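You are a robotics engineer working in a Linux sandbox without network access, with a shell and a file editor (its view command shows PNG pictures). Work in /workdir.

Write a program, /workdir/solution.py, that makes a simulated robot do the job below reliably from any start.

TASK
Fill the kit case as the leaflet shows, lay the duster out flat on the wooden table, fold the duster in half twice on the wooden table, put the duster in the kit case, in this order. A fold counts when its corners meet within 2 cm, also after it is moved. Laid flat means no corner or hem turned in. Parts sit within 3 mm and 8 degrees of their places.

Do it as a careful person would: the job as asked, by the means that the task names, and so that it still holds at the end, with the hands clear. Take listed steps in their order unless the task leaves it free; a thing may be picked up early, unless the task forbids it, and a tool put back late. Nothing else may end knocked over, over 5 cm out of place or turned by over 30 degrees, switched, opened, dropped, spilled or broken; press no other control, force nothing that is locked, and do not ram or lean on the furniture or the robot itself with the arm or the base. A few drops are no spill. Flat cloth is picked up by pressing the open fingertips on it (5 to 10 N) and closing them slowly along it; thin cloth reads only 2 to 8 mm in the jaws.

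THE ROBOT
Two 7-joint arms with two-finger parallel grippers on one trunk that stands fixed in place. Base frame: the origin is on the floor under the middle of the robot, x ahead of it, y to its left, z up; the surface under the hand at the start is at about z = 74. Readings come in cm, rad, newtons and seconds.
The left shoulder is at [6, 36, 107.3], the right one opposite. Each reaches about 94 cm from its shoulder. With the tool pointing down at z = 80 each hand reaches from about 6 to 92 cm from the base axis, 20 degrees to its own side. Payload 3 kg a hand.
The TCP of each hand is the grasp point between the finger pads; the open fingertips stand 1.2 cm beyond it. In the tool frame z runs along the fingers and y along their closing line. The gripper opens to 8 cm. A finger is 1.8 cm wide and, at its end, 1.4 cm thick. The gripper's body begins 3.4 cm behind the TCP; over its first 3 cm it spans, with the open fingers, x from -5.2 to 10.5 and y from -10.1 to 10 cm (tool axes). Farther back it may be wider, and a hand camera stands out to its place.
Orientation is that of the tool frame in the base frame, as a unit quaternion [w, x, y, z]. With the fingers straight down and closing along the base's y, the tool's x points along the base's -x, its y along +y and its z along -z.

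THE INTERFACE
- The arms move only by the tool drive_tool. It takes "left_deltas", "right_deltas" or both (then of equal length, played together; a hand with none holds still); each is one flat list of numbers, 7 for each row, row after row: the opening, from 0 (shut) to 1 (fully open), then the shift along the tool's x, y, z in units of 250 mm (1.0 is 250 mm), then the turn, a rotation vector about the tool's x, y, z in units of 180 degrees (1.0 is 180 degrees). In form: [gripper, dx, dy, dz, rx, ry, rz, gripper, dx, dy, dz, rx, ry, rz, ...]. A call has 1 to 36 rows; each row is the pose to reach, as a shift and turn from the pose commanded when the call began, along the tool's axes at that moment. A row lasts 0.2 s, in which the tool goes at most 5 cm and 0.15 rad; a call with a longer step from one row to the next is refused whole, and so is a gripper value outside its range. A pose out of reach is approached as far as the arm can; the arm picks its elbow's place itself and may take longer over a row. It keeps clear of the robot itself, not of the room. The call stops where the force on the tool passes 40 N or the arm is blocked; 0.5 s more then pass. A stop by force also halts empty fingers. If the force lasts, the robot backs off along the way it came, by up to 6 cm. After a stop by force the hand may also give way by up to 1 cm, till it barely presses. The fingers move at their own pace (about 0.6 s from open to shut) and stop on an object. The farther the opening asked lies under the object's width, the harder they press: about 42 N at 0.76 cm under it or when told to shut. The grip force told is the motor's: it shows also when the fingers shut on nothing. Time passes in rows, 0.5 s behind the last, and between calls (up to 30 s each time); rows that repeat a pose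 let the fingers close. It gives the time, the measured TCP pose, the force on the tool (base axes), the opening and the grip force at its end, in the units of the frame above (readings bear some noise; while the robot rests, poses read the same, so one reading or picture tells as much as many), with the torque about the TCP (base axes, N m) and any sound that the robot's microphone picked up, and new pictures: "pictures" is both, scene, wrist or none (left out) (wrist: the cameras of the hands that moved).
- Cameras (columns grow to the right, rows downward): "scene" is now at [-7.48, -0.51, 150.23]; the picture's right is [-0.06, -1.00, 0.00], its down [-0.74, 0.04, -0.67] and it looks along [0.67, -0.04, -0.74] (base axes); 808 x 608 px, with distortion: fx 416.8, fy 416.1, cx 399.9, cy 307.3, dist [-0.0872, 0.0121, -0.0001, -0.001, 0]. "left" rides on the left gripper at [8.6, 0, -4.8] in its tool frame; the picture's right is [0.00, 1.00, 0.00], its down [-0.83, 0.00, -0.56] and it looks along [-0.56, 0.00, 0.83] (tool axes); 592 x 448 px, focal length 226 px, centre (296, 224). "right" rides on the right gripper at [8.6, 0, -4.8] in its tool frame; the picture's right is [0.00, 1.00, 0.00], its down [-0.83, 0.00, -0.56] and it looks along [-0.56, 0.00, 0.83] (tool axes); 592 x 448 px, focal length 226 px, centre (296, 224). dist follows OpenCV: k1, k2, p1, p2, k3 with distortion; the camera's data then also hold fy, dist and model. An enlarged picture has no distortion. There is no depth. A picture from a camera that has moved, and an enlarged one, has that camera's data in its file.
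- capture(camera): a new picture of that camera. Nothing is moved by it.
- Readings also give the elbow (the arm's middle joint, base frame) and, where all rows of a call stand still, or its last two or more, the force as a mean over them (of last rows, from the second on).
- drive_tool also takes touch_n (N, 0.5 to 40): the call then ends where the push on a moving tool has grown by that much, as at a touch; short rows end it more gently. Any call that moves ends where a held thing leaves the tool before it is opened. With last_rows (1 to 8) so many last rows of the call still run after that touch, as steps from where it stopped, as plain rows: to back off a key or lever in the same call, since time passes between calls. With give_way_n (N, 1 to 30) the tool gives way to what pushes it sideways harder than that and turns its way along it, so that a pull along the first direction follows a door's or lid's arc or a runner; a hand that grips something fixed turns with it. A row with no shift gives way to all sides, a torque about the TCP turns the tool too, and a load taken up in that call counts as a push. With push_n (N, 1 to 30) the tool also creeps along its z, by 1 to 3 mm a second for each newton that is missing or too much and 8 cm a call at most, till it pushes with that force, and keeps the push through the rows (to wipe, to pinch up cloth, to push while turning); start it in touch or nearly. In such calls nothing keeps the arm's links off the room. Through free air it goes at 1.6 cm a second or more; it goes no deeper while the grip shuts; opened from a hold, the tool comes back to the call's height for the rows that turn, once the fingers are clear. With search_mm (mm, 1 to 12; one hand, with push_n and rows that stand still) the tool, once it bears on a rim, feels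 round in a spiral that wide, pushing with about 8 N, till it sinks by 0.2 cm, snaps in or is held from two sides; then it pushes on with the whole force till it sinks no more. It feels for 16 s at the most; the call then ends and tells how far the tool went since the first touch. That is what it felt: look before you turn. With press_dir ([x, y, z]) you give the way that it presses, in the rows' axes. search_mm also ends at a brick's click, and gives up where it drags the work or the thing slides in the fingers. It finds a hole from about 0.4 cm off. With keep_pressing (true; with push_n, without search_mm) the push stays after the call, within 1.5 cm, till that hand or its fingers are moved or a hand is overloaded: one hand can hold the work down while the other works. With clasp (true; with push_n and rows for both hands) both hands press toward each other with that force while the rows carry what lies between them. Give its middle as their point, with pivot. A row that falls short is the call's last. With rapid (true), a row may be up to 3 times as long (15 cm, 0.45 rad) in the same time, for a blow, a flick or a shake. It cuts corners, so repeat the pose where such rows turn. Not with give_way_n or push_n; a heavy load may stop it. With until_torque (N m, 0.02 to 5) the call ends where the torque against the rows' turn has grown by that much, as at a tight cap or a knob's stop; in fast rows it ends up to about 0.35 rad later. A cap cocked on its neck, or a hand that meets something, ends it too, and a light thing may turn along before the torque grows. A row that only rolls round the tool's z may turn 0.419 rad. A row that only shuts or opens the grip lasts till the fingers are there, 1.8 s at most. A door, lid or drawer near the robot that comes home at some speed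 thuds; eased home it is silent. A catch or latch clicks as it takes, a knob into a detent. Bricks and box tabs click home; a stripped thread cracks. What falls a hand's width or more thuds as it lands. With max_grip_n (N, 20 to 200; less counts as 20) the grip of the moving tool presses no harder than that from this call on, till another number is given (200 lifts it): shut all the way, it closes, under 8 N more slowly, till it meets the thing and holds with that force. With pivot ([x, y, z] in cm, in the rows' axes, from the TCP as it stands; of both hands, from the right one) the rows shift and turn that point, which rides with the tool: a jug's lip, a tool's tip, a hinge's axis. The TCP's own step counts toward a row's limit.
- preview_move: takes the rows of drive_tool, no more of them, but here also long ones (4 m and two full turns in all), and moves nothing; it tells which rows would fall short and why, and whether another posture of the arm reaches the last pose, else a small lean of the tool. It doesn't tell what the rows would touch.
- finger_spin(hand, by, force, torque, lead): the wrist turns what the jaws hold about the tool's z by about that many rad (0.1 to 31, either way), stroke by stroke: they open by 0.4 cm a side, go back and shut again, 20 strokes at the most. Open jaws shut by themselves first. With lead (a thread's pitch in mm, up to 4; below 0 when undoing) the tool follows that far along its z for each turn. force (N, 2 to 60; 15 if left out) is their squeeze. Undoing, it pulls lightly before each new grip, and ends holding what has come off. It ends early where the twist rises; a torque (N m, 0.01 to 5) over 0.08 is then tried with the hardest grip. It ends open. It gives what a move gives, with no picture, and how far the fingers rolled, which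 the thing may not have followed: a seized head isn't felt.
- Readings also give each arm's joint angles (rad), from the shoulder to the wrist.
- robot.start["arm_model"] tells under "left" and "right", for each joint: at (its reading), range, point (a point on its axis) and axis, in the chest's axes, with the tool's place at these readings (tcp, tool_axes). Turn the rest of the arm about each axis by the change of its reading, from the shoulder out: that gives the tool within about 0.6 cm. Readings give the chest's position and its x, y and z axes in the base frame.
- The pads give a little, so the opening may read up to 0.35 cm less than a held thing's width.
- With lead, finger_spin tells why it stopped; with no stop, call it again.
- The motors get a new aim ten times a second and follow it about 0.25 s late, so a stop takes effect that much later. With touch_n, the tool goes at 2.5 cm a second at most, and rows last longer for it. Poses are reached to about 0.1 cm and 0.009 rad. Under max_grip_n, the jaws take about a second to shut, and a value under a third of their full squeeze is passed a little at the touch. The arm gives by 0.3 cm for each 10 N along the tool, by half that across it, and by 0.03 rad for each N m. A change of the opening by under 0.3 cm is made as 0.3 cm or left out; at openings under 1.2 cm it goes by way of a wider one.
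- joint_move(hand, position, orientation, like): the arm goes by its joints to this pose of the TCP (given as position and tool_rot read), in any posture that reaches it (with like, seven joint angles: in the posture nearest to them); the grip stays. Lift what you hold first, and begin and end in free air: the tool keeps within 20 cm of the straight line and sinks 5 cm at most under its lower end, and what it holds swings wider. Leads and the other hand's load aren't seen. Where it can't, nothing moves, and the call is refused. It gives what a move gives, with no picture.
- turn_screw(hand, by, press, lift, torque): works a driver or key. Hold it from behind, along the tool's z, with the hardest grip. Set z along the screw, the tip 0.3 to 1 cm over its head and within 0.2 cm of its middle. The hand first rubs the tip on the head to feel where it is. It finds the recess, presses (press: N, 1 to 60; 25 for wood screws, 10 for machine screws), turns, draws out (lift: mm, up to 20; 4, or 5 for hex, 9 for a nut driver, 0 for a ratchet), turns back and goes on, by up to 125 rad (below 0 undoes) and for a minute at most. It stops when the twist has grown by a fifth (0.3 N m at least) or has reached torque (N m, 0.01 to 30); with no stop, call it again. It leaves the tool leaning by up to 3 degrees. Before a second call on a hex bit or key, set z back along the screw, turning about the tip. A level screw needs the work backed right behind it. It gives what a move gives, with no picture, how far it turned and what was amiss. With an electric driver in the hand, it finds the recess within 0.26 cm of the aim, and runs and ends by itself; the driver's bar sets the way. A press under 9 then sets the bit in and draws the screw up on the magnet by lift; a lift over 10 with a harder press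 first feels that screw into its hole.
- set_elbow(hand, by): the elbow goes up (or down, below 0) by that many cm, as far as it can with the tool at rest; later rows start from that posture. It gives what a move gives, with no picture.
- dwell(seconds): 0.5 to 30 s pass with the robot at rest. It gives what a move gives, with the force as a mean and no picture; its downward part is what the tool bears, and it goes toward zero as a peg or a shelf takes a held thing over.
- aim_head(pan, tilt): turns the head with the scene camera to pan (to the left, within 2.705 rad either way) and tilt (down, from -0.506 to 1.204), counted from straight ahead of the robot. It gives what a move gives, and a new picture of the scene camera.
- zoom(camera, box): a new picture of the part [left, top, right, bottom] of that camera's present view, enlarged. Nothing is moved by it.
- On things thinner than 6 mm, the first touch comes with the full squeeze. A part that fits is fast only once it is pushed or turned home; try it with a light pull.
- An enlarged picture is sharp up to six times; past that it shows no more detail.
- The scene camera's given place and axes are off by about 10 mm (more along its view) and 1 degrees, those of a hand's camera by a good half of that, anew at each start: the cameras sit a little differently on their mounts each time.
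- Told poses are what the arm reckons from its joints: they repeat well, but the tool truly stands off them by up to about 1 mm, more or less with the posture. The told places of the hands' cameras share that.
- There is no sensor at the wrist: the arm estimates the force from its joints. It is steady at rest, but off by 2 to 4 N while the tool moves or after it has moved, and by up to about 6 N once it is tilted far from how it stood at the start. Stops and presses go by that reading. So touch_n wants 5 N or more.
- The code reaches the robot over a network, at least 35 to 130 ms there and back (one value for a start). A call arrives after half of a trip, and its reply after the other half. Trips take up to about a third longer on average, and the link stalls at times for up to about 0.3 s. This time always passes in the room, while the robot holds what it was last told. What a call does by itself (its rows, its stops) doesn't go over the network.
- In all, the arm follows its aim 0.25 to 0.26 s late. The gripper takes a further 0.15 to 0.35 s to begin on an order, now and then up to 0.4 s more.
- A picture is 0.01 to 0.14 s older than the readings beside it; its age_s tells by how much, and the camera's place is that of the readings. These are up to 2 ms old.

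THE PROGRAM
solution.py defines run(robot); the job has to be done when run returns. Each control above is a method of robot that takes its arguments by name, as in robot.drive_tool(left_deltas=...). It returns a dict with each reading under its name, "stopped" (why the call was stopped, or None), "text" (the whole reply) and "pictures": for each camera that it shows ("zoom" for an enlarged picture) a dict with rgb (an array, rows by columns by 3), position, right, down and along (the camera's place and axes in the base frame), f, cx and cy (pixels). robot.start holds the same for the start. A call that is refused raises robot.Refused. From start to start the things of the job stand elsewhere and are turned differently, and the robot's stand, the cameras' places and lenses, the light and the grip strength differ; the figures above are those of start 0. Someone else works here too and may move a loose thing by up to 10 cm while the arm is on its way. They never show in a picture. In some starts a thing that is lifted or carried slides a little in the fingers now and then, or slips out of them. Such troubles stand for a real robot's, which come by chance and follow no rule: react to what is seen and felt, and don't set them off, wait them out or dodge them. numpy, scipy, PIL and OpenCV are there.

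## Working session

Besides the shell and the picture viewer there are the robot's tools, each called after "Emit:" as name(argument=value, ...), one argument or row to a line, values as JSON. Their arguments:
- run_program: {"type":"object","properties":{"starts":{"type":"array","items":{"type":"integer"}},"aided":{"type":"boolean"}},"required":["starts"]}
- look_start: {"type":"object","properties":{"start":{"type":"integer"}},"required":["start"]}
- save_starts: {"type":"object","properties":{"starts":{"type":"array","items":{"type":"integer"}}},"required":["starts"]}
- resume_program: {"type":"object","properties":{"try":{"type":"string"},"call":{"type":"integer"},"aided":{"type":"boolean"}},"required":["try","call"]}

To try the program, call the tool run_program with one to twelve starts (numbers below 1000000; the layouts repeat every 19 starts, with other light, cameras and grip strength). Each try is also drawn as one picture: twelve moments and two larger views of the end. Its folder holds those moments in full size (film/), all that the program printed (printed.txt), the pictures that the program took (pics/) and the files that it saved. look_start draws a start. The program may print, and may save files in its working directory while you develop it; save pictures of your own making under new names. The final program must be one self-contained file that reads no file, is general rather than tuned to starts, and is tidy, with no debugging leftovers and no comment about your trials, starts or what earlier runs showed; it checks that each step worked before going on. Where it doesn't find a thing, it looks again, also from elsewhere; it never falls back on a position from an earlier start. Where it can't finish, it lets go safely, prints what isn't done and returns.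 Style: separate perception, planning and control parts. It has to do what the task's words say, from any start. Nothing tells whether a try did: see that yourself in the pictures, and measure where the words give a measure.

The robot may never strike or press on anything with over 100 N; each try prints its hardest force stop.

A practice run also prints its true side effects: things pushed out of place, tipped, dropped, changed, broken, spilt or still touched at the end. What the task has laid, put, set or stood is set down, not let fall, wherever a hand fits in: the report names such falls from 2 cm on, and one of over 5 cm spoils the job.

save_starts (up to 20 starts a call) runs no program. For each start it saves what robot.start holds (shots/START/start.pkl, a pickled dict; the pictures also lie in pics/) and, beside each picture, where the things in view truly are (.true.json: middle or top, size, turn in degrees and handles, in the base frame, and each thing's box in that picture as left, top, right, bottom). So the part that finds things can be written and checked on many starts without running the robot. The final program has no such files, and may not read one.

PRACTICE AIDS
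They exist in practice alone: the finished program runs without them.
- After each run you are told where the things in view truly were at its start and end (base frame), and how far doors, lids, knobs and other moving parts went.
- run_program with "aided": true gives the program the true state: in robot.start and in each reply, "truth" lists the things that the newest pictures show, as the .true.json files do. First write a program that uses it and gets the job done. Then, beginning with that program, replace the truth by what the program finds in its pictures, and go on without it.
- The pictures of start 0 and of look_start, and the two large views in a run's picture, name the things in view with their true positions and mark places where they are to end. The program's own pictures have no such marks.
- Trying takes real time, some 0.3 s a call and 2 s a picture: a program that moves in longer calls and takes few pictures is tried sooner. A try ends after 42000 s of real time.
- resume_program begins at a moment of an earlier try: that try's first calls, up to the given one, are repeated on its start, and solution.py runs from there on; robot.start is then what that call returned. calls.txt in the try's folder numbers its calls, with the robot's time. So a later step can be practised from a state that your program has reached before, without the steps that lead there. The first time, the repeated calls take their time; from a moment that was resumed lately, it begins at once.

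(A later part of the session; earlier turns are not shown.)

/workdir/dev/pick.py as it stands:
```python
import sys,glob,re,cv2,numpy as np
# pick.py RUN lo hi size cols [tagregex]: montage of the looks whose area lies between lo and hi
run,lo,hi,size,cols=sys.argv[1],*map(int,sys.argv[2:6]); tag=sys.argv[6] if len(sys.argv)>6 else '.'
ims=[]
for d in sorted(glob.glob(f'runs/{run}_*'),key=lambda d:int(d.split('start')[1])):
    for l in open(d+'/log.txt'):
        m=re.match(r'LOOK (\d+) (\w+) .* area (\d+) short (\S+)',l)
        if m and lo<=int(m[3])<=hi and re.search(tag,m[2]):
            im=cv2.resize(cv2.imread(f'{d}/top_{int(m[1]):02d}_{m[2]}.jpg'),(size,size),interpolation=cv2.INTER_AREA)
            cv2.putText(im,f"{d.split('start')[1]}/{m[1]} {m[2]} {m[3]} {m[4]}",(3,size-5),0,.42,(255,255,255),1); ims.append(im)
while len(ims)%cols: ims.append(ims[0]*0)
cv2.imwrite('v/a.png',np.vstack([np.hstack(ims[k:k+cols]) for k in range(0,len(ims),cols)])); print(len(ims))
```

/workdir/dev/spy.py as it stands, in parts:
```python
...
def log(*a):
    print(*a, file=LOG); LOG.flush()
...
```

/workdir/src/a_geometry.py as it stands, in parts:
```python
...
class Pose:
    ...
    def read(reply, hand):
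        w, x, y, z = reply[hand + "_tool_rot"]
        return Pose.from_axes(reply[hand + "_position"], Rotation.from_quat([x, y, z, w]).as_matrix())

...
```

```bash
cd /workdir && cat > dev/t_lays.py <<'EOF'
import sys,glob,re,numpy as np
run=sys.argv[1]
rx=re.compile(r'([lr]) \[([^\]]*)\] a=\[([^\]]*)\] F=\[([^\]]*)\] w=(\S+)')
def parse(l): return {m[0]:dict(p=np.array(m[1].split(),float),a=np.array(m[2].split(),int),F=np.array(m[3].split(),int),w=float(m[4])) for m in rx.findall(l)}
rows=[]
for d in sorted(glob.glob(f'runs/{run}_*'),key=lambda d:int(d.split('start')[1])):
    L=open(d+'/log.txt').read().split('\n'); idx=[i for i,l in enumerate(L) if l.startswith('LOOK')]
    for a,b in zip(idx,idx[1:]):
        ma,mb=(re.match(r'LOOK (\d+) (\w+) .* area (\d+) short (\S+)',L[i]) for i in (a,b))
        if int(ma[3])<int(sys.argv[2]) or mb[2] not in('away','toward'): continue
        seg=L[a:b]; t=[i for i,l in enumerate(seg) if "'touch_n': 6" in l]
        if not t: continue
        t=t[0]; pin=[parse(l) for l in seg if 'push_n' in l or "'touch_n': 5" in l]; P={}
        for p in pin: P.update(p)
        S=parse(seg[t]); nxt=[parse(l) for l in seg[t+1:] if l.startswith('   #') and ' l [' in l and ' r [' in l]
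        E=[n for n in nxt if n['l']['p'][2]<77 and n['l']['w']<2]
        if not E or len(P)<2: continue
        E=E[0]
        sp=lambda X:np.linalg.norm((X['l']['p']-X['r']['p'])[:2])
        rows.append((mb[2],float(mb[4]),f"{d.split('start')[1]}/{mb[1]} {ma[3]}->{mb[3]} {mb[4]} span pin {sp(P):.1f} str {sp(S):.1f} end {sp(E):.1f} Fy {S['l']['F'][1]},{S['r']['F'][1]} endF {E['l']['F']}{E['r']['F']} w {E['l']['w']},{E['r']['w']} yaw {P['l']['a'][:2]},{P['r']['a'][:2]} -> {E['l']['a']},{E['r']['a']} x {E['l']['p'][0]:.0f} z {E['l']['p'][2]:.1f} n{len(pin)}"))
for r in sorted(rows): print(r[0][:2],re.sub(r'\s+',' ',r[2]))
EOF
python3 dev/t_lays.py 047 860
```

```text
aw 5/9 1058->1064 0.7 span pin 29.6 str 30.1 end 29.8 Fy -7,4 endF [-1 -4 1][1 1 1] w 0.19,0.25 yaw [46 0],[-44 0] -> [46 0 0],[-44 0 0] x 65 z 75.7 n1
aw 3/6 938->1065 0.8 span pin 29.1 str 30.6 end 30.1 Fy -3,5 endF [ 1 -2 1][1 4 2] w 0.22,0.25 yaw [42 0],[-41 0] -> [41 0 0],[-41 0 0] x 75 z 75.7 n1
aw 6/6 946->1062 0.8 span pin 28.7 str 28.8 end 29.0 Fy -4,6 endF [-2 -2 1][-4 2 7] w 0.22,0.26 yaw [-48 -1],[-139 24] -> [-134 0 0],[134 0 0] x 75 z 75.7 n1
aw 18/4 1032->1056 0.9 span pin 29.3 str 29.9 end 29.7 Fy -4,4 endF [-2 -4 2][-3 4 -1] w 0.27,0.24 yaw [-36 -12],[55 0] -> [ 0 -12 0],[-180 12 0] x 75 z 75.9 n1
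aw 1/7 1040->1031 1.2 span pin 29.2 str 31.1 end 30.7 Fy 0,1 endF [-2 0 1][ 2 -1 -1] w 0.26,0.26 yaw [40 0],[-51 0] -> [43 0 1],[-48 0 0] x 70 z 75.7 n1
aw 13/9 974->1033 1.3 span pin 29.3 str 29.7 end 29.6 Fy -7,4 endF [ 0 -6 2][0 4 2] w 0.25,0.29 yaw [25 0],[-50 0] -> [34 0 0],[-42 0 0] x 65 z 75.7 n1
aw 2/11 971->1050 1.3 span pin 27.5 str 29.6 end 29.7 Fy -8,7 endF [ 0 -6 0][0 6 1] w 0.24,0.31 yaw [18 0],[-41 0] -> [11 1 0],[-19 0 0] x 64 z 75.5 n1
aw 7/12 976->1020 1.3 span pin 29.0 str 29.6 end 29.7 Fy -1,2 endF [ 1 -2 0][-2 1 0] w 0.26,0.29 yaw [48 0],[-49 0] -> [47 0 0],[-50 -2 6] x 80 z 75.6 n1
aw 5/7 990->1001 1.8 span pin 27.9 str 28.4 end 28.1 Fy -4,0 endF [-2 -2 1][ 0 -3 4] w 0.25,0.27 yaw [40 0],[119 0] -> [43 0 0],[122 0 0] x 65 z 75.7 n1
aw 2/13 1000->1038 1.9 span pin 27.5 str 27.8 end 27.9 Fy -8,7 endF [ 0 -6 -1][-1 7 2] w 0.24,0.27 yaw [35 0],[-37 0] -> [18 0 0],[-19 0 0] x 63 z 75.6 n1
aw 15/12 899->973 2.3 span pin 25.4 str 26.5 end 26.0 Fy -5,4 endF [ 0 -10 0][-2 7 1] w 0.3,0.32 yaw [-49 0],[29 0] -> [-180 0 0],[0 0 0] x 58 z 77.0 n1
aw 15/9 1047->987 2.3 span pin 28.4 str 28.7 end 28.2 Fy -6,5 endF [ 1 -7 2][-1 7 -1] w 0.3,0.22 yaw [-44 -12],[46 0] -> [ 0 -22 0],[180 22 0] x 58 z 76.9 n1
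aw 0/6 994->974 2.4 span pin 28.8 str 29.2 end 29.4 Fy -5,2 endF [-2 -1 13][0 3 1] w 0.2,0.3 yaw [27 0],[-47 0] -> [29 0 0],[-46 0 0] x 70 z 76.0 n1
aw 1/5 926->973 2.7 span pin 27.9 str 28.4 end 27.5 Fy -1,1 endF [-2 -2 0][2 3 0] w 0.26,0.26 yaw [-32 -12],[46 0] -> [26 0 0],[155 0 0] x 71 z 75.8 n1
aw 3/14 916->971 2.9 span pin 26.7 str 27.5 end 26.9 Fy -2,4 endF [ 1 -1 0][1 4 8] w 0.29,0.2 yaw [-37 -12],[47 -1] -> [ 0 -22 0],[180 22 0] x 75 z 75.9 n1
aw 3/13 930->916 3.5 span pin 24.5 str 24.8 end 24.4 Fy -4,6 endF [ 1 -4 0][0 5 2] w 0.25,0.23 yaw [-28 -12],[43 0] -> [ 0 -22 0],[-180 22 0] x 74 z 75.9 n1
aw 17/14 883->922 3.7 span pin 23.8 str 24.1 end 24.2 Fy -5,5 endF [ 0 -9 1][0 9 4] w 0.25,0.31 yaw [-48 0],[49 0] -> [46 0 0],[143 0 0] x 60 z 75.4 n1
aw 15/11 994->899 5.4 span pin 26.0 str 27.7 end 26.9 Fy 0,0 endF [0 0 2][-1 1 1] w 0.3,0.32 yaw [-32 -12],[58 0] -> [ 0 -12 0],[-179 12 0] x 58 z 76.0 n1
aw 7/6 1026->264 10.9 span pin 29.0 str 31.4 end 30.6 Fy 0,0 endF [ 0 -1 0][-1 0 0] w 0.26,0.0 yaw [46 0],[-48 -12] -> [46 0 0],[-48 -2 6] x 80 z 75.8 n1
to 1/8 1031->1065 0.8 span pin 29.2 str 29.0 end 29.0 Fy -5,5 endF [ 0 -5 1][2 7 0] w 0.3,0.26 yaw [-43 0],[44 -1] -> [-43 0 0],[43 0 0] x 40 z 75.7 n1
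to 17/6 1057->1060 0.8 span pin 28.9 str 28.8 end 28.4 Fy -6,8 endF [ 1 -2 -2][ 2 2 -1] w 0.22,0.22 yaw [-137 0],[135 0] -> [157 0 0],[24 0 0] x 30 z 75.7 n1
to 0/7 974->1065 0.9 span pin 29.6 str 30.0 end 29.6 Fy -5,5 endF [-2 -4 2][2 4 1] w 0.24,0.26 yaw [-43 0],[52 0] -> [-47 0 0],[47 0 0] x 40 z 75.6 n1
to 13/10 1033->1051 0.9 span pin 29.6 str 30.0 end 29.9 Fy -7,4 endF [ 1 -5 1][1 4 4] w 0.25,0.22 yaw [-46 -1],[46 0] -> [-49 0 0],[42 0 -1] x 36 z 75.5 n1
to 15/8 946->1047 1.0 span pin 29.6 str 30.0 end 29.8 Fy -4,3 endF [ 0 -3 1][0 1 1] w 0.24,0.22 yaw [-51 0],[37 0] -> [-45 0 0],[43 0 0] x 29 z 75.6 n1
to 1/6 973->1040 1.1 span pin 29.5 str 30.1 end 29.9 Fy -5,6 endF [ 1 -2 1][ 4 3 -1] w 0.18,0.26 yaw [-48 0],[44 0] -> [-45 0 0],[46 0 0] x 40 z 75.8 n1
to 5/8 1001->1058 1.1 span pin 30.1 str 30.3 end 29.9 Fy -6,5 endF [-1 -4 1][1 1 1] w 0.21,0.25 yaw [-46 0],[52 0] -> [-49 0 0],[48 0 0] x 35 z 75.7 n1
to 3/15 971->1032 1.3 span pin 29.6 str 30.5 end 30.4 Fy -3,4 endF [ 2 -2 0][-1 3 0] w 0.24,0.28 yaw [-61 0],[40 0] -> [-52 0 0],[49 0 -1] x 45 z 75.6 n1
to 6/15 873->1037 1.6 span pin 29.2 str 29.2 end 28.8 Fy -4,4 endF [ 1 -3 2][0 4 1] w 0.19,0.26 yaw [-37 0],[60 0] -> [-48 0 0],[48 0 0] x 45 z 75.6 n1
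to 2/12 1050->1000 1.9 span pin 30.1 str 30.8 end 30.5 Fy -4,2 endF [-1 -2 -4][-1 -1 2] w 0.27,0.17 yaw [-46 0],[47 0] -> [-49 0 0],[44 0 0] x 33 z 75.6 n2
to 5/6 1018->990 2.1 span pin 30.1 str 30.4 end 29.8 Fy -6,2 endF [-1 -3 -1][2 0 4] w 0.21,0.21 yaw [-46 0],[45 0] -> [-46 0 0],[45 0 0] x 35 z 75.7 n2
to 0/5 939->994 2.2 span pin 30.1 str 30.6 end 30.1 Fy -4,5 endF [ 0 -6 1][1 1 1] w 0.23,0.24 yaw [-49 0],[47 0] -> [-47 0 0],[48 1 0] x 40 z 75.6 n1
to 2/14 1038->979 2.4 span pin 28.8 str 30.1 end 29.8 Fy -3,2 endF [ 0 -2 0][1 1 1] w 0.31,0.2 yaw [-43 -1],[57 0] -> [-50 0 0],[50 0 0] x 34 z 75.7 n1
to 4/14 993->1039 2.8 span pin 28.9 str 30.0 end 29.8 Fy -4,1 endF [ 2 -2 0][-1 2 -2] w 0.2,0.23 yaw [-38 0],[45 0] -> [-36 0 0],[47 0 0] x 35 z 75.7 n2
to 3/5 874->938 3.2 span pin 29.7 str 31.6 end 31.3 Fy -3,5 endF [ 1 -2 0][2 3 3] w 0.3,0.25 yaw [-71 0],[28 -1] -> [-51 1 0],[47 0 0] x 45 z 75.7 n2
to 2/10 1016->971 3.4 span pin 29.6 str 31.8 end 31.5 Fy -5,4 endF [ 2 -3 -1][-1 2 1] w 0.24,0.31 yaw [-48 0],[50 0] -> [-48 0 0],[49 0 0] x 33 z 75.6 n2
to 3/12 989->930 3.4 span pin 27.8 str 27.8 end 27.8 Fy -4,5 endF [ 2 -7 0][0 5 0] w 0.28,0.24 yaw [-50 0],[65 0] -> [-52 0 0],[62 0 0] x 45 z 75.7 n1
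to 13/8 877->974 4.7 span pin 27.6 str 29.3 end 28.7 Fy -4,3 endF [ 0 -1 1][0 0 0] w 0.25,0.18 yaw [-40 0],[86 0] -> [-53 0 0],[72 0 0] x 35 z 75.7 n1
to 15/13 973->274 13.4 span pin 29.8 str 30.1 end 29.8 Fy -1,-2 endF [1 0 1][0 0 1] w 0.0,0.3 yaw [-40 0],[55 0] -> [-44 0 0],[51 0 0] x 29 z 75.6 n2
```

```bash
cd /workdir && python3 dev/pick.py 047 250 600 300 6 fold >/dev/null; for s in 0 1 3 5 6 13 17 18; do echo == $s; grep -B1 "^FOLDED" runs/047_start$s/log.txt | grep LOOK | sed 's/.*short [0-9.]* //' | uniq; done
```

```text
== 0
([[42.5, 20.3, 74.4], [41.6, 20.6, 74.4], [41.8, -12.6, 74.5], [42.2, -12.8, 74.6]], 0.52, 75.4)
([[45.7, 11.1, 74.1], [44.1, 10.6, 74.4], [45.4, 10.9, 75.0], [46.0, 11.3, 75.0]], 0.25, 76.5)
== 1
([[41.8, 20.4, 74.8], [42.0, -12.8, 74.5], [41.4, -13.2, 74.1], [41.2, 20.4, 74.8]], 0.52, 75.4)
([[43.7, 10.2, 74.1], [45.0, 14.2, 74.1], [42.5, 13.6, 74.1], [43.1, 10.6, 74.3]], 0.29, 76.5)
== 3
([[48.5, 23.7, 74.5], [44.2, 22.1, 74.3], [46.3, -11.3, 74.1], [46.5, -9.6, 74.3]], 0.54, 75.7)
== 5
([[36.5, 20.4, 74.4], [36.1, 20.7, 74.2], [36.5, -12.9, 74.1], [37.4, -13.1, 74.4]], 0.52, 75.4)
([[35.9, 10.4, 74.1], [33.9, 9.6, 74.1], [37.6, 10.4, 74.3], [38.0, 10.1, 74.7]], 0.29, 75.6)
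== 6
([[48.4, 23.3, 74.7], [47.4, -9.8, 74.5], [46.3, -11.7, 74.1], [44.6, 21.9, 74.2]], 0.54, 75.7)
== 13
([[38.0, 20.9, 74.4], [36.6, 20.9, 74.1], [36.2, -12.4, 74.4], [37.0, -12.0, 74.6]], 0.51, 75.9)
([[38.2, 9.2, 74.1], [37.6, 9.9, 74.5], [37.3, 9.0, 74.6], [38.1, 9.1, 75.0]], 0.25, 76.6)
== 17
([[35.0, -14.6, 74.1], [31.0, 18.8, 74.1], [31.4, 21.0, 74.7], [32.5, -12.6, 74.3]], 0.53, 75.7)
([[27.3, -4.0, 74.1], [27.0, 0.1, 74.2], [30.3, 7.5, 74.1], [32.2, 10.4, 74.1]], 0.32, 77.7)
== 18
([[46.6, -10.6, 75.0], [46.3, 22.7, 74.3], [45.6, 22.6, 74.1], [45.8, -11.0, 74.3]], 0.51, 75.0)
([[47.8, 12.2, 75.2], [48.4, 12.8, 74.4], [47.9, 13.0, 74.7], [47.2, 12.3, 74.6]], 0.27, 75.9)
```

View /workdir/v/a.png

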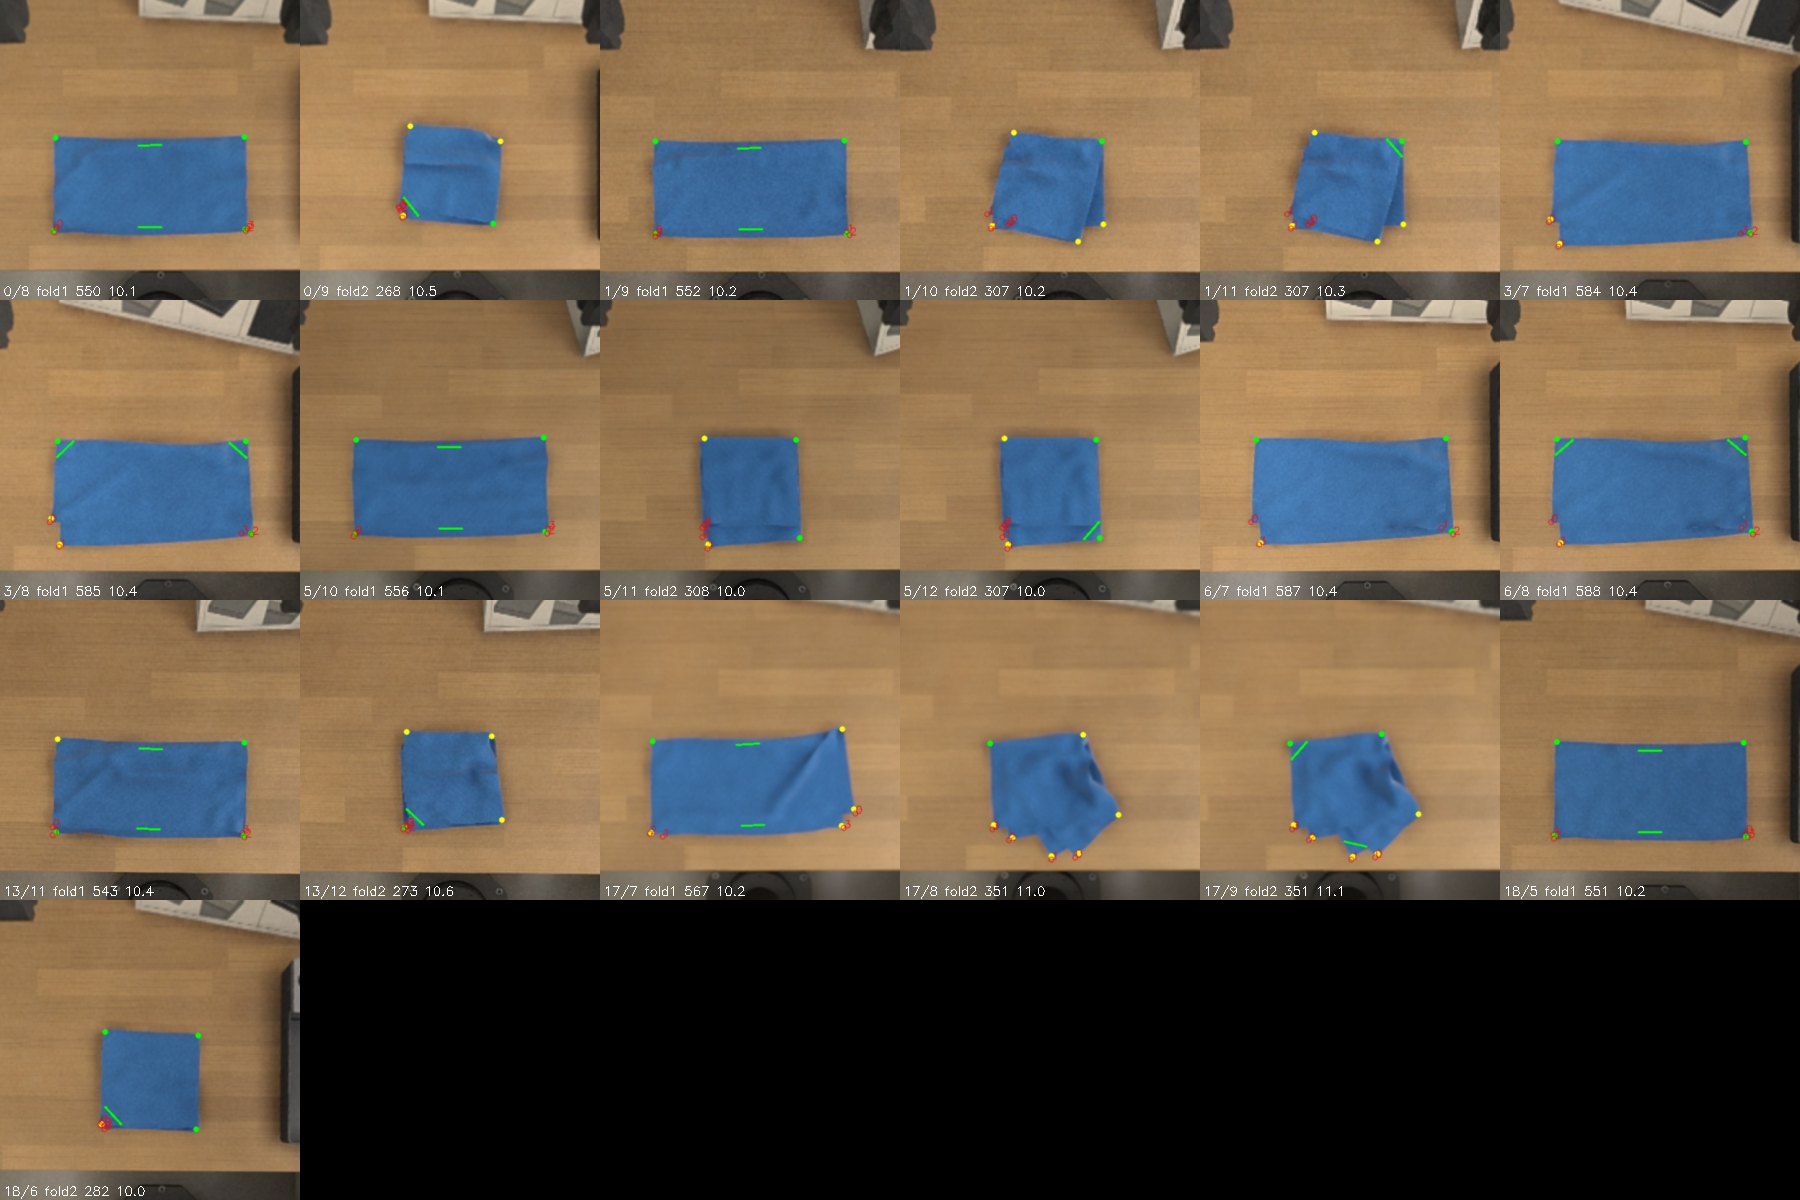

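```bash
cd /workdir && for s in 3 6 18 17; do echo == $s; awk '/^LOOK/{last=$0} /^PLAN fold1/{print last; p=1} p{print} /^FOLDED fold1/{if(p) exit}' runs/047_start$s/log.txt | cut -c1-250 | sed "s/'press_dir': \[[^]]*\], //; s/'max_grip_n': 30//" | grep -v "^PLAN\|FOLDED\|set_elbow"| tail -n +1 | awk 'NR==1||/push_n/||n{if(/push_n/)n=6; print; if(n)n--}'; done
```

```text
== 3
LOOK 6 away t 222.1 call 124 area 1065 short 0.8 ([[45.1, 27.0, 74.2], [78.0, 26.7, 74.5], [77.8, -5.8, 74.1], [45.1, -6.5, 74.1]], 0.97, 75.0)
   #129 t=239.6 r11 {'push_n': 7.0, } l [61.24 25.03 75.4 ] a=[-90   0   0] F=[1 1 6] w=0.28 e=2 | r [61.08 -4.99 75.42] a=[90  0  0] F=[-1  4  6] w=0.3
   #130 t=240.4 r1  l [61.13 25.03 75.66] a=[-90   0   0] F=[ 0  1 -1] w=0.28 e=2 | r [61.02 -5.03 75.55] a=[90  0  0] F=[-1  2  1] w=0.29 e=-4 
PINCH fold1 0.0 {'left': 0.28, 'right': 0.29} [(5.5, 7.0, [-90, 0, 0]), (5.5, 7.0, [90, 0, 0])]
   #131 t=247.2 r31  l [39.57 20.91 92.58] a=[-90   0 -72] F=[0 0 0] w=0.28 e=3 | r [39.49 -9.13 92.56] a=[90  0 72] F=[ 2  1 -2] w=0.29 e=-5 
   #132 t=253.2 r27  l [60.37 20.87 75.66] a=[-90   0   0] F=[0 0 0] w=0.28 e=2 | r [60.27 -9.16 75.62] a=[90  0  0] F=[1 2 1] w=0.28 e=-2 
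   #133 t=255.0 r6  l [64.85 20.85 75.76] a=[-90   0   0] F=[1 0 1] w=2.96 e=2 | r [64.69 -9.18 75.75] a=[90  0  0] F=[0 1 0] w=2.98 e=-2 
== 6
LOOK 6 away t 220.1 call 119 area 1062 short 0.8 ([[45.2, 27.8, 74.6], [45.4, -5.6, 74.1], [78.0, -5.6, 74.1], [77.9, 26.5, 75.1]], 0.96, 75.4)
   #124 t=230.3 r11 {'push_n': 7.0, } l [61.22 25.77 75.41] a=[-90   0   0] F=[-2 -1  6] w=0.26 e=-3 | r [61.21 -4.29 75.38] a=[90  0  0] F=[0 0 6] w=0.2
   #125 t=231.1 r1  l [61.2  25.79 75.66] a=[-90   0   0] F=[-1  0  0] w=0.26 e=-3 | r [61.12 -4.4  75.56] a=[90  0  0] F=[-1  1  0] w=0.26 e=-4 
PINCH fold1 0.0 {'left': 0.26, 'right': 0.26} [(5.5, 7.0, [-90, 0, 0]), (5.5, 7.0, [90, 0, 0])]
   #126 t=237.8 r31  l [39.51 20.93 92.55] a=[-90   0 -72] F=[ 0  2 -2] w=0.26 e=-2 | r [39.56 -9.05 92.61] a=[90  0 72] F=[1 0 1] w=0.26 e=-6 
   #127 t=243.8 r27  l [60.34 21.05 75.71] a=[-90   0   0] F=[-1  0  2] w=0.26 e=-5 | r [60.29 -9.31 75.76] a=[90  0  0] F=[-2  0  1] w=0.26 e=-2 
   #128 t=245.6 r6  l [64.74 21.05 75.83] a=[-90   0   0] F=[-3  0 -1] w=2.98 e=-5 | r [64.78 -9.24 75.83] a=[90  0  0] F=[-3  1  1] w=3.04 e=-2 
== 18
LOOK 4 away t 162.3 call 84 area 1056 short 0.9 ([[47.0, -7.5, 74.8], [44.3, 25.6, 74.1], [77.3, 26.2, 75.1], [78.6, -5.3, 74.1]], 0.96, 75.1)
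   #89 t=178.6 r11 {'push_n': 7.0, } l [60.56 24.68 75.4 ] a=[-86   0   0] F=[0 1 7] w=0.3 e=2 | r [62.22 -4.97 75.4 ] a=[93  0  0] F=[0 0 7] w=0.3 e=-2
   #90 t=179.3 r1  l [60.39 24.67 75.6 ] a=[-86   0   0] F=[-1  0 -2] w=0.3 e=2 | r [62.07 -5.06 75.48] a=[93  0  0] F=[-1  0 -1] w=0.3 e=-2 
PINCH fold1 0.0 {'left': 0.3, 'right': 0.3} [(5.5, 7.0, [-87, 0, 0]), (5.5, 7.0, [93, 0, 0])]
   #91 t=186.2 r31  l [39.54 20.85 92.52] a=[-90   0 -72] F=[ 1 -2  0] w=0.3 e=3 | r [39.55 -9.05 92.49] a=[90  0 72] F=[ 3 -1  5] w=0.3 e=-3 
   #92 t=192.2 r27  l [60.33 20.82 75.74] a=[-90   0   0] F=[-1 -2  0] w=0.3 e=1 | r [60.33 -8.99 75.73] a=[90  0  0] F=[0 0 0] w=0.3 e=0 
   #93 t=194.0 r6  l [64.8  20.79 75.78] a=[-90   0   0] F=[-3 -2 -1] w=2.97 e=1 | r [64.82 -9.04 75.81] a=[90  0  0] F=[ 0  1 -2] w=2.97 e=0 
== 17
LOOK 6 toward t 247.0 call 135 area 1060 short 0.8 ([[58.9, -18.5, 74.1], [60.6, 14.9, 74.5], [27.3, 15.9, 74.9], [25.9, -15.9, 74.3]], 0.96, 75.4)
   #140 t=257.2 r11 {'push_n': 7.0, } l [44.46 14.31 75.39] a=[-93   0   0] F=[ 0 -2  2] w=0.25 e=7 | r [ 42.94 -15.81  75.41] a=[87  0  0] F=[1 3 9] w=0.
   #141 t=258.0 r1  l [44.48 14.37 75.75] a=[-93   0   0] F=[ 0  0 -1] w=0.25 e=7 | r [ 42.92 -15.82  75.77] a=[87  0  0] F=[1 2 1] w=0.2 e=-3 
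PINCH fold1 0.0 {'left': 0.25, 'right': 0.2} [(5.5, 7.0, [-93, 0, 0]), (5.5, 7.0, [87, 0, 0])]
   #142 t=265.0 r32  l [24.49 18.99 92.56] a=[-103    3  -87] F=[-1 -2  0] w=0.25 e=8 | r [ 24.53 -11.17  92.58] a=[93  1 74] F=[0 4 6] w=0.2 e=-3 
   #143 t=271.0 r27  l [45.32 19.13 75.71] a=[-90   0   0] F=[0 0 0] w=0.25 e=3 | r [ 45.21 -11.04  75.6 ] a=[90  0  0] F=[2 0 2] w=0.2 e=0 
   #144 t=272.8 r6  l [49.82 19.12 75.73] a=[-90   0   0] F=[0 0 0] w=3.02 e=4 | r [ 49.74 -11.1   75.73] a=[90  0  0] F=[-1 -1  1] w=2.97 e=0 
```

```bash
cd /workdir && python3 dev/t_lays.py 019 860 | cut -c1-175; python3 dev/brief.py 019 | cut -c1-700; grep -n "def pinches" -A32 old/src_ctx6/h_plan_duster.py
```

```text
aw 0/11 1038->1072 0.6 span pin 29.0 str 30.3 end 29.8 Fy -6,5 endF [-2 -4 0][1 1 2] w 0.2,0.16 yaw [-41 0],[ 47 -12] -> [-133 0 0],[-46 0 0] x 71 z 75.5 n1
aw 3/10 1016->1066 0.9 span pin 30.0 str 30.8 end 30.5 Fy -5,3 endF [ 0 -4 0][-2 3 2] w 0.22,0.17 yaw [36 0],[-43 -12] -> [20 0 0],[-20 0 0] x 75 z 75.8 n1
aw 5/13 1023->1074 0.9 span pin 30.2 str 31.0 end 30.9 Fy -5,1 endF [-1 -2 1][1 1 0] w 0.17,0.23 yaw [-41 0],[40 0] -> [51 0 0],[131 0 0] x 66 z 75.8 n1
aw 15/6 1054->1071 1.1 span pin 28.7 str 29.7 end 29.5 Fy -4,4 endF [ 0 -4 1][-1 2 0] w 0.24,0.19 yaw [-44 0],[ 43 -12] -> [-157 0 0],[-24 0 0] x 60 z 75.6 n1
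aw 2/9 987->1058 1.2 span pin 30.3 str 31.3 end 30.1 Fy -4,3 endF [ -2 -11 0][-1 9 1] w 0.24,0.27 yaw [-128 0],[-46 0] -> [180 0 0],[0 0 0] x 64 z 75.8 n1
aw 1/15 968->1049 1.5 span pin 29.0 str 30.8 end 30.2 Fy -4,4 endF [-1 -1 0][ 3 1 -1] w 0.22,0.18 yaw [30 0],[-44 0] -> [33 0 0],[-42 0 0] x 70 z 75.6 n1
aw 1/13 940->1008 2.2 span pin 26.7 str 28.1 end 27.3 Fy -3,4 endF [-2 -5 0][1 5 1] w 0.26,0.22 yaw [-49 -12],[45 0] -> [23 0 0],[160 0 0] x 70 z 75.5 n1
aw 5/9 1010->1007 3.7 span pin 29.2 str 30.7 end 30.3 Fy -4,2 endF [-2 -2 1][ 1 -1 3] w 0.17,0.27 yaw [-44 0],[51 0] -> [44 0 0],[137 0 0] x 65 z 75.7 n1
aw 5/12 969->1023 4.0 span pin 29.7 str 31.4 end 31.0 Fy -6,3 endF [-3 -3 1][1 1 1] w 0.3,0.19 yaw [-124 0],[-42 0] -> [-123 0 0],[-41 0 0] x 65 z 75.5 n1
aw 3/8 1012->913 4.2 span pin 27.4 str 27.7 end 26.7 Fy -4,4 endF [ 0 -5 2][-2 7 1] w 0.32,0.28 yaw [-41 -12],[51 0] -> [ 1 -22 0],[180 22 0] x 73 z 76.9 n1
aw 5/10 1007->994 4.8 span pin 28.9 str 29.6 end 29.6 Fy -6,6 endF [-1 -5 -1][0 3 1] w 0.23,0.21 yaw [-46 -1],[ 37 -12] -> [-130 0 0],[-47 -1 0] x 65 z 75.7 n1
aw 5/8 949->1010 4.8 span pin 29.1 str 29.3 end 29.4 Fy -7,4 endF [ 0 -7 0][2 4 1] w 0.23,0.19 yaw [-45 0],[ 38 -12] -> [-130 0 0],[-47 0 0] x 65 z 75.7 n2
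to 1/16 1049->1070 0.6 span pin 30.3 str 32.0 end 31.8 Fy -4,4 endF [ 0 -3 0][3 4 0] w 0.22,0.18 yaw [-43 0],[49 0] -> [-44 0 0],[48 0 0] x 40 z 75.7 n1
to 17/7 1034->1062 0.7 span pin 30.5 str 32.1 end 31.5 Fy -4,5 endF [0 0 0][1 0 1] w 0.17,0.22 yaw [-47 0],[48 0] -> [-49 0 0],[46 0 0] x 30 z 75.7 n1
to 18/12 1045->1075 0.9 span pin 29.7 str 34.4 end 33.8 Fy -5,3 endF [ 0 -1 0][1 0 0] w 0.19,0.19 yaw [-48 0],[52 0] -> [-44 0 0],[56 0 0] x 45 z 75.7 n1
to 0/10 1047->1038 1.2 span pin 29.9 str 30.1 end 29.7 Fy -6,4 endF [-1 -2 2][1 0 2] w 0.2,0.29 yaw [-47 0],[46 0] -> [-47 0 0],[45 0 0] x 40 z 75.6 n1
to 15/5 1075->1054 1.5 span pin 30.4 str 32.7 end 32.2 Fy -4,2 endF [ 0 -1 0][0 0 0] w 0.19,0.22 yaw [-48 0],[45 0] -> [-46 2 0],[47 0 0] x 29 z 75.8 n1
to 3/9 913->1016 2.1 span pin 30.2 str 31.6 end 31.2 Fy -3,5 endF [ 1 -1 -1][ 1 2 -1] w 0.18,0.26 yaw [-41 0],[49 0] -> [-45 0 0],[44 0 0] x 45 z 75.7 n1
to 1/12 1060->940 2.6 span pin 30.3 str 30.6 end 29.8 Fy -2,2 endF [0 0 2][2 1 1] w 0.3,0.22 yaw [-47 0],[47 0] -> [-48 0 0],[45 0 0] x 40 z 75.6 n1
to 1/14 1008->968 3.2 span pin 30.5 str 31.8 end 31.4 Fy -3,4 endF [-1 0 1][ 1 2 -1] w 0.22,0.33 yaw [-47 0],[50 0] -> [-45 0 0],[51 0 0] x 40 z 75.7 n1
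to 5/11 994->969 3.5 span pin 24.0 str 24.1 end 23.6 Fy -8,3 endF [ 0 -3 1][ 2 -1 0] w 0.32,0.25 yaw [-23 0],[49 0] -> [-25 0 0],[46 0 0] x 35 z 75.6 n1
to 13/14 961->942 3.8 span pin 29.3 str 30.0 end 29.5 Fy 0,-1 endF [ 2 -1 4][ 1 0 -1] w 0.29,0.22 yaw [-33 0],[59 0] -> [-42 0 0],[50 0 0] x 35 z 75.7 n2
to 2/10 1058->351 10.3 span pin 30.2 str 31.4 end 31.0 Fy 0,-1 endF [ 1 -1 -1][0 0 2] w 0.0,0.27 yaw [-49 0],[46 0] -> [-48 0 0],[46 0 0] x 33 z 75.8 n1
0 [1:217] dr:l.46 [2:358] dr:l.53 [3:457] de:l.32 [4:279] dr:l.26 [5:444] !the force on the tool passed! to:l.2,r.38 [6:589] aw:l.43,r.26 [7:772] to:l.29,r.23 [8:769] aw:l.26,r.26 [9:1047/1.6] to:l.2,r.29 [10:1038/1.2] aw:l.2,r.16 [11:1072/0.6] fo:l.26,r.26 [12:548] {fold [16.58 33.41 16.24 32.94] 548 [31.9 33.7 1.4 4.3 30.5 32.3]} fo:l.32,r1.11 !the held thing left the tool;! CF [13:146] {fold [12.37 11.68 11.23 13.03] 146 [4.9 6.9 2.1 6.8 5.4 5.1]} dr:l.45 [14:312] dr:l.32 [15:456] de:l.24 [16:335] dr:l.32 [17:423] !the force on the tool passed! to:l.32,r.27
1 [1:213] dr:l.85 [2:379] !the force on the tool passed! dr:l.33 [3:370] de:l.67 [4:249] dr:l.3 [5:434] to:l.33,r.3 [6:353] !the force on the tool passed! !the force on the tool passed! aw:l.22,r.26 [7:829] to:l.18,r.0 to:r.15 CF [8:299] dr:l.33 [9:416] !the force on the tool passed! to:l.3,r.3 [10:587] !the force on the tool passed! aw:l.22,r.18 [11:1060/1.0] !the force on the tool passed! to:l.3,r.22 [12:940] !the force on the tool passed! aw:l.3,r.22 [13:1008/2.2] !the force on the tool passed! to:l.22,r.33 [14:968/3.2] aw:l.22,r.18 [15:1049/1.5] !the force on the tool passed! to:l.22,r.22 [16:1070/0.6] fo:l.26,r.3
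2 [1:224] dr:l.31 [2:363] dr:l.27 [3:339] de:l.41 [4:190] !the force on the tool passed! dr:l.31 [5:410] to:l.54,r1.16 [6:463] !the force on the tool passed! aw:l.31,r.27 [7:650] to:l.24,r.31 [8:987/3.0] !the force on the tool passed! aw:l.24,r.24 [9:1058/1.2] !the force on the tool passed! to:l.24,r.27 CF [10:351] to:l.58,r.27 [11:339] dr:l.31 [12:415] dr:l1.22 [13:343] de:l.0 de:l.0 [14:344] aw:l.51,r.37 [15:499] to:l.24,r1.36 [16:899] aw:l.27,r.2
3 [1:222] dr:l.49 [2:398] dr:l.28 [3:427] de:l.3 [4:356] dr:l.18 [5:454] to:l.26,r.43 [6:687] to:l.24,r.19 [7:1012/1.9] aw:l.31,r.25 pv pv pv pv jm pv jm [8:913] !the force on the tool passed! to:l.18,r.26 [9:1016/2.1] aw:l.22,r.18 [10:1066/0.9] fo:l.28,r.28 [11:548] {fold [16.39 32.99 16.47 33.2 ] 548 [32.7 33.1 0.4 0.7 32.8 33.2]} fo:l.38,r1.25 [12:325] {fold [15.66 16.06 20.71 21.85] 325 [ 1.7 10. 9.8 9.1 8.8 0.4]} mo:r.28 [13:225] {moved [15.85 9.94 16.37 18.76] 225 [ 2.2 12.2 10.8 10.4 8.9 11.8]} mo:r.36 {tray [ 3.1 8.9 10.3 5.9 8.2 8.2] }
4 [1:242] dr:l.29 [2:384] dr:l.38 [3:408] de:l.7 [4:336] !the force on the tool passed! dr:l.29 [5:333] dr:l.43 [6:383] to:l.38,r.26 [7:400] aw:l.29,r.0 aw:r.29 CF pv pv pv pv pv jm jm [8:233] dr:l.46 [9:245] !the force on the tool passed! dr:l.41 [10:388] !the held thing left the tool;! de:l.49 [11:284] dr:l.38 [12:361] dr:l.26 [13:286] de:l.35 [14:278] dr:l.38 [15:268] !the held thing left the tool;! to:l.32,r.7 [16:267] !the force on the tool passed! to:l.35,r.64
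5 [1:202] dr:l.4 [2:530] dr:l.23 [3:462] de:l.29 [4:358] dr:l.27 [5:380] to:l.44,r.32 [6:478] !the force on the tool passed! aw:l.19,r.3 [7:949] !the force on the tool passed! aw:l.23,r.0 aw:r.21 [8:1010/4.8] aw:l.17,r.29 [9:1007/3.7] aw:l.23,r.21 [10:994/4.8] to:l.34,r.25 [11:969/3.5] aw:l.3,r.17 [12:1023/4.0] aw:l.17,r.23 [13:1074/0.9] fo:l.25,r.25 [14:549] {fold [16.4 33.58 16.53 32.77] 549 [33.1 33.3 3.3 0.2 30.8 31. ]} fo:l.38,r1.22 [15:318] {fold [18.37 16.13 18.16 19.13] 318 [4.3 6.7 6. 7.7 8.2 2.2]} mo:r.25 [16:267] {moved [20.41 16.38 9.4 21.16] 267 [13. 13.1 12. 8. 8.9 1.6]} mo:r.29 {tray [26.1 36.5 21.2 16. 6. 21.4] }
6 [1:236] dr:l.38 [2:349] !the force on the tool passed! dr:l.32 [3:309] de:l.32 [4:320] dr:l.22 [5:466] !the force on the tool passed! to:l.13,r.42 [6:511] aw:l.26,r.26 [7:701] to:l.22,r.19 [8:1062/0.9] fo:l.26,r.26 [9:503] {fold [14.82 33. 15.28 33.19] 503 [ 3.3 33.1 32.4 30.3 29.6 0.7]} fo:l.35,r.8 [10:258] {fold [14.49 15.09 17.43 16.94] 258 [2.8 4. 4.2 5.2 5.8 0.8]} mo:r.32 [11:227] {moved [12.49 14.5 17.54 15.73] 227 [3. 4.6 3.5 1.6 0.7 1.3]} mo:r.48 {tray [1.7 4.4 3.3 3.8 1.5 3.6] }
7 [1:251] dr:l.55 [2:361] dr:l.2 [3:421] de:l.29 [4:395] dr:l.29 [5:391] to:l.22,r.46 [6:306] to:l.37,r.26 [7:725] aw:l.37,r.0 aw:r.0 [8:667] aw:l.46,r.29 [9:894] pv pv pv pv jm jm pv pv aw:l7.96,r8.01 pv pv pv pv jm jm pv pv aw:l7.96,r8.01 [10:895] pv pv pv pv jm jm pv pv aw:l7.96,r8.01 pv pv pv pv jm jm pv pv aw:l7.96,r8.01 [11:895] to:l.31,r.0 !the force on the tool passed! to:r.0 [12:890] dr:l.0 dr:l.26 [13:356] to:l.33,r.35 [14:280] aw:l1.41,r.68 [15:483] to:l.31,r.31 [16:750] aw:l.24,r.33 [17:888] pv pv pv pv jm jm pv pv aw:l8.01,r8.01 pv pv pv pv pv jm jm pv pv aw:l8.01,r8.01
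13 [1:217] dr:l.68 [2:311] dr:l.32 [3:338] de:l.29 [4:316] dr:l.25 [5:374] to:l.22,r.43 [6:544] dr:l.32 [7:421] dr:l.29 [8:467] !the held thing left the tool;! to:l.4,r.4 CF [9:183] !the force on the tool passed! dr:l.5 [10:454] dr:l.32 [11:465] !the force on the tool passed! to:l.4,r.32 [12:624] aw:l.25,r.25 pv pv pv pv pv jm pv jm [13:961/3.2] to:l.0,r.22 to:l.4 [14:942] !the force on the tool passed! aw:l.32,r.32
15 [1:235] dr:l.27 [2:483] !the force on the tool passed! to:l.3,r.27 [3:522] aw:l.19,r.22 [4:1075/1.3] !the force on the tool passed! to:l.19,r.22 [5:1054/1.5] aw:l.24,r.22 [6:1071/1.1] fo:l.24,r.27 [7:557] {fold [34.24 16.28 33.16 16.57] 557 [33.7 34.7 1.4 1.1 32.8 33.8]} fo:l.43,r1.19 [8:331] {fold [16.45 15.57 20.61 21.99] 331 [ 1.6 11.5 8.6 10.8 9.2 7.8]} mo:r.35 [9:263] {moved [17.33 17.32 19.34 11.76] 263 [ 2.1 8.8 10. 7.2 10.1 8.2]} mo:r.27 {tray [19.7 3.2 9. 19.3 23.6 6.3] }
17 [1:221] dr:l.25 [2:482] to:l.25,r.28 [3:462] aw:l.22,r.25 [4:474] to:l1.12,r1.32 [5:688] aw:l.28,r.0 aw:r.17 [6:1034/1.4] to:l.17,r.22 [7:1062/0.7] fo:l.25,r.2 [8:556] {fold [15.54 36.08 17.18 32.63] 556 [ 3.9 36.3 33.3 33.9 30.8 3.4]} fo:l.36,r.31 [9:307] {fold [18.68 16.08 15.38 19.71] 307 [2.7 3.9 6.5 1.7 4. 4. ]} mo:r.22 [10:275] {moved [20.71 16.02 11.74 19.76] 275 [2.6 5.7 4.5 6.3 3.7 3.2]} mo:r.31 {tray [ 2.9 23.2 23.3 21. 21.3 1.9] }
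18 [1:221] dr:l.46 [2:353] dr:l.41 [3:344] de:l.35 [4:321] !the force on the tool passed! dr:l.38 [5:373] dr:l.27 [6:333] de:l.38 [7:307] dr:l.35 [8:358] to:l.19,r.35 [9:441] aw:l.27,r.19 [10:765] aw:l.38,r.16 [11:1045/1.6] to:l.19,r.19 [12:1075/0.9] fo:l.3,r.27 [13:552] {fold [16.03 32.65 17.1 33.39] 552 [ 1.1 32.3 32. 31.3 30.9 3.3]} fo:l.43,r.43 [14:287] {fold [16.67 16.2 16.96 17.6 ] 287 [0.5 1. 1.7 1. 1.6 2.6]} mo:r.43 [15:189] {moved [10.81 14.53 15.88 16.64] 189 [0.3 0.7 3.8 0.9 3.6 4.5]} !the force on the tool passed! mo:r.43 {tray [1. 1.1 3.9 1.1 3.4 4.6] }
160:    def pinches(self, hand, tip, deeper=0.0):
161-        """(cost, pinch) of the ways to take a tip.
162-
163-        Best the fingers stand on the table on either side of it, and so gather all its layers.
164-        Else they close along one of its edges, or farther inside.
165-        """
166-        half = np.radians(tip.angle / 2)
167-        depth = np.clip(2.1 / np.tan(half), 1.3, 3.5)
168-        ways = [(abs(skew) / 12, skew, depth, 0.55 * np.sign(skew) * np.sin(2 * half), 7.5 - deeper / 2)
169-                for skew in (0, -15, 15)]
170-        if tip.angle < 125:
171-            along = 2.0 + 1.4 / np.tan(2 * half)
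172-            ways += [(4.0, side * (90 - tip.angle / 2), along * np.cos(half) + 1.4 * np.sin(half),
173-                      side * (along * np.sin(half) - 1.4 * np.cos(half)), 5.0) for side in (-1, 1)]
174-        choices = []
175-        for (cost, skew, inside, aside, opening), flip in itertools.product(ways, (0, 180)):
176-            site = tip.place + tip.inward * (inside + deeper) - perp(tip.inward) * aside
177-            tries = ((more + abs(pitch) / 12, Pinch(site + tip.inward * more, bearing(tip.inward) + skew + flip,
178-                                                    pitch, opening))
179-                     for more in (0, 1, 2, 3.5, 5) for pitch in (0, -12, 12, -24, 24))
180-            choices += itertools.islice(((cost + more + (wrist_turn(hand, pinch.pose) / 120) ** 2, pinch)
181-                                         for more, pinch in tries if self.allows({hand: pinch})), 1)
182-        return choices
183-
184-    def drag(self, hand):
185-        """Steps that hang the duster from one hand and draw it out along the table, to the left."""
186-        x, y = self.table.front + 16, np.clip(self.case_side + 10, -16, self.table.left - 52)
187-        places = ((x, y, 123), (x, y + 3, 118), (x, y + 24, 94), (x, y + 45, PINCH_Z + 1))
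188-        if hand == "right":
189-            places = ((x, self.lane - 5, 100), (x, self.lane + 10, PINCH_Z + 2))
190-        return [{hand: leaned_into_reach(hand, Pose(place, WRIST_MIDDLE[hand]))} for place in places]
191-
192-    def spread(self, a, b, is_hem):
```

```bash
cd /workdir && for s in 0 13 18 7; do grep -h -B1 -A2 "'touch_n': 5" runs/047_start$s/log.txt | cut -c1-170; done; grep -h -m2 "changed by as much" runs/047_start0/calls.txt runs/047_start0/printed.txt | cut -c1-600; ls runs/047_start0 | head -30; sed -n 1,12p runs/047_start0/calls.txt | cut -c1-200
```

```text
   #186 t=374.4 r2  r [45.98  9.09 75.91] a=[-51   0   0] F=[ 1 -1  0] w=8.0 e=-3 
   #187 t=376.4 r9 {'touch_n': 5} r [46.08  9.02 75.36] a=[-51   0   0] F=[-1  0  2] w=8.0 e=-2 STOP in row 7 (right hand): the force on the tool changed by as much as wa
   #188 t=392.8 r4 {'max_grip_n': 200} r [46.04  9.13 75.42] a=[-51   0   0] F=[ 0 -1  2] w=0.46 e=-2 
   #189 t=393.5 r1  r [46.02  9.07 75.93] a=[-51   0   0] F=[ 0  0 -2] w=0.45 e=-2 
   #237 t=542.6 r2  r [39.72  7.75 75.87] a=[-42   0   0] F=[1 0 0] w=7.96 e=-4 
   #238 t=544.8 r9 {'touch_n': 5} r [39.73  7.78 75.47] a=[-42   0   0] F=[0 0 1] w=7.96 e=-3 STOP in row 8 (right hand): the force on the tool changed by as much as was 
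   #239 t=557.2 r4 {'max_grip_n': 200} r [39.72  7.75 75.5 ] a=[-42   0   0] F=[0 1 0] w=0.86 e=-3 
   #240 t=558.1 r1  r [39.69  7.75 75.98] a=[-42   0   0] F=[ 0 -1 -1] w=0.86 e=-3 
   #125 t=256.7 r2  r [49.62 10.81 75.84] a=[-47   0   0] F=[0 0 0] w=7.99 e=0 
   #126 t=258.9 r9 {'touch_n': 5} r [49.6  10.82 75.26] a=[-47   0   0] F=[-1  0  0] w=7.99 e=0 STOP in row 8 (right hand): the force on the tool changed by as much as wa
   #127 t=270.6 r4 {'max_grip_n': 200} r [49.6  10.83 75.29] a=[-47   0   0] F=[-1  0  0] w=0.62 e=0 
   #128 t=271.4 r1  r [49.57 10.79 75.81] a=[-47   0   0] F=[ 0  1 -1] w=0.59 e=0 
   #149 t=308.0 r11 {'push_n': 7.0, 'press_dir': [-0.0036629706872320666, 0.0025666801702451, 0.9999899973492975], 'max_grip_n': 30} r [67.48  0.09 75.43] a=[-17   0   0]
   #150 t=310.1 r9 {'touch_n': 5} l [62.07 30.6  75.25] a=[-81   0   0] F=[ 0 -1  2] w=4.99 e=6 STOP in row 7 (left hand): the force on the tool changed by as much as was
   #151 t=317.1 r4 {'max_grip_n': 200} l [62.07 30.6  75.25] a=[-81   0   0] F=[ 0 -1  3] w=0.4 e=6 
   #152 t=318.0 r1  l [62.05 30.62 75.83] a=[-81   0   0] F=[ 0 -1  0] w=0.37 e=6 | r [67.46  0.1  75.95] a=[-17   0   0] F=[ 0  1 -1] w=0.15 e=-6 
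calls.txt
film
film.png
log.txt
look01.pkl
look02.pkl
look03.pkl
look04.pkl
look05.pkl
look06.pkl
look07.pkl
look08.pkl
look09.pkl
pics
printed.txt
solution.py
top_01_x.jpg
top_02_drag.jpg
top_03_toward.jpg
top_04_away.jpg
top_05_toward.jpg
top_06_away.jpg
top_07_toward.jpg
top_08_fold1.jpg
top_09_fold2.jpg
top_99_tray.jpg
tray.pkl
1 0.1 s preview_move
2 3.1 s drive_tool
3 3.2 s capture
4 3.5 s preview_move
5 6.4 s drive_tool
6 6.5 s capture
7 6.6 s capture
8 6.7 s zoom
9 6.9 s preview_move
10 9.8 s drive_tool
11 11.6 s drive_tool
12 11.6 s capture
```

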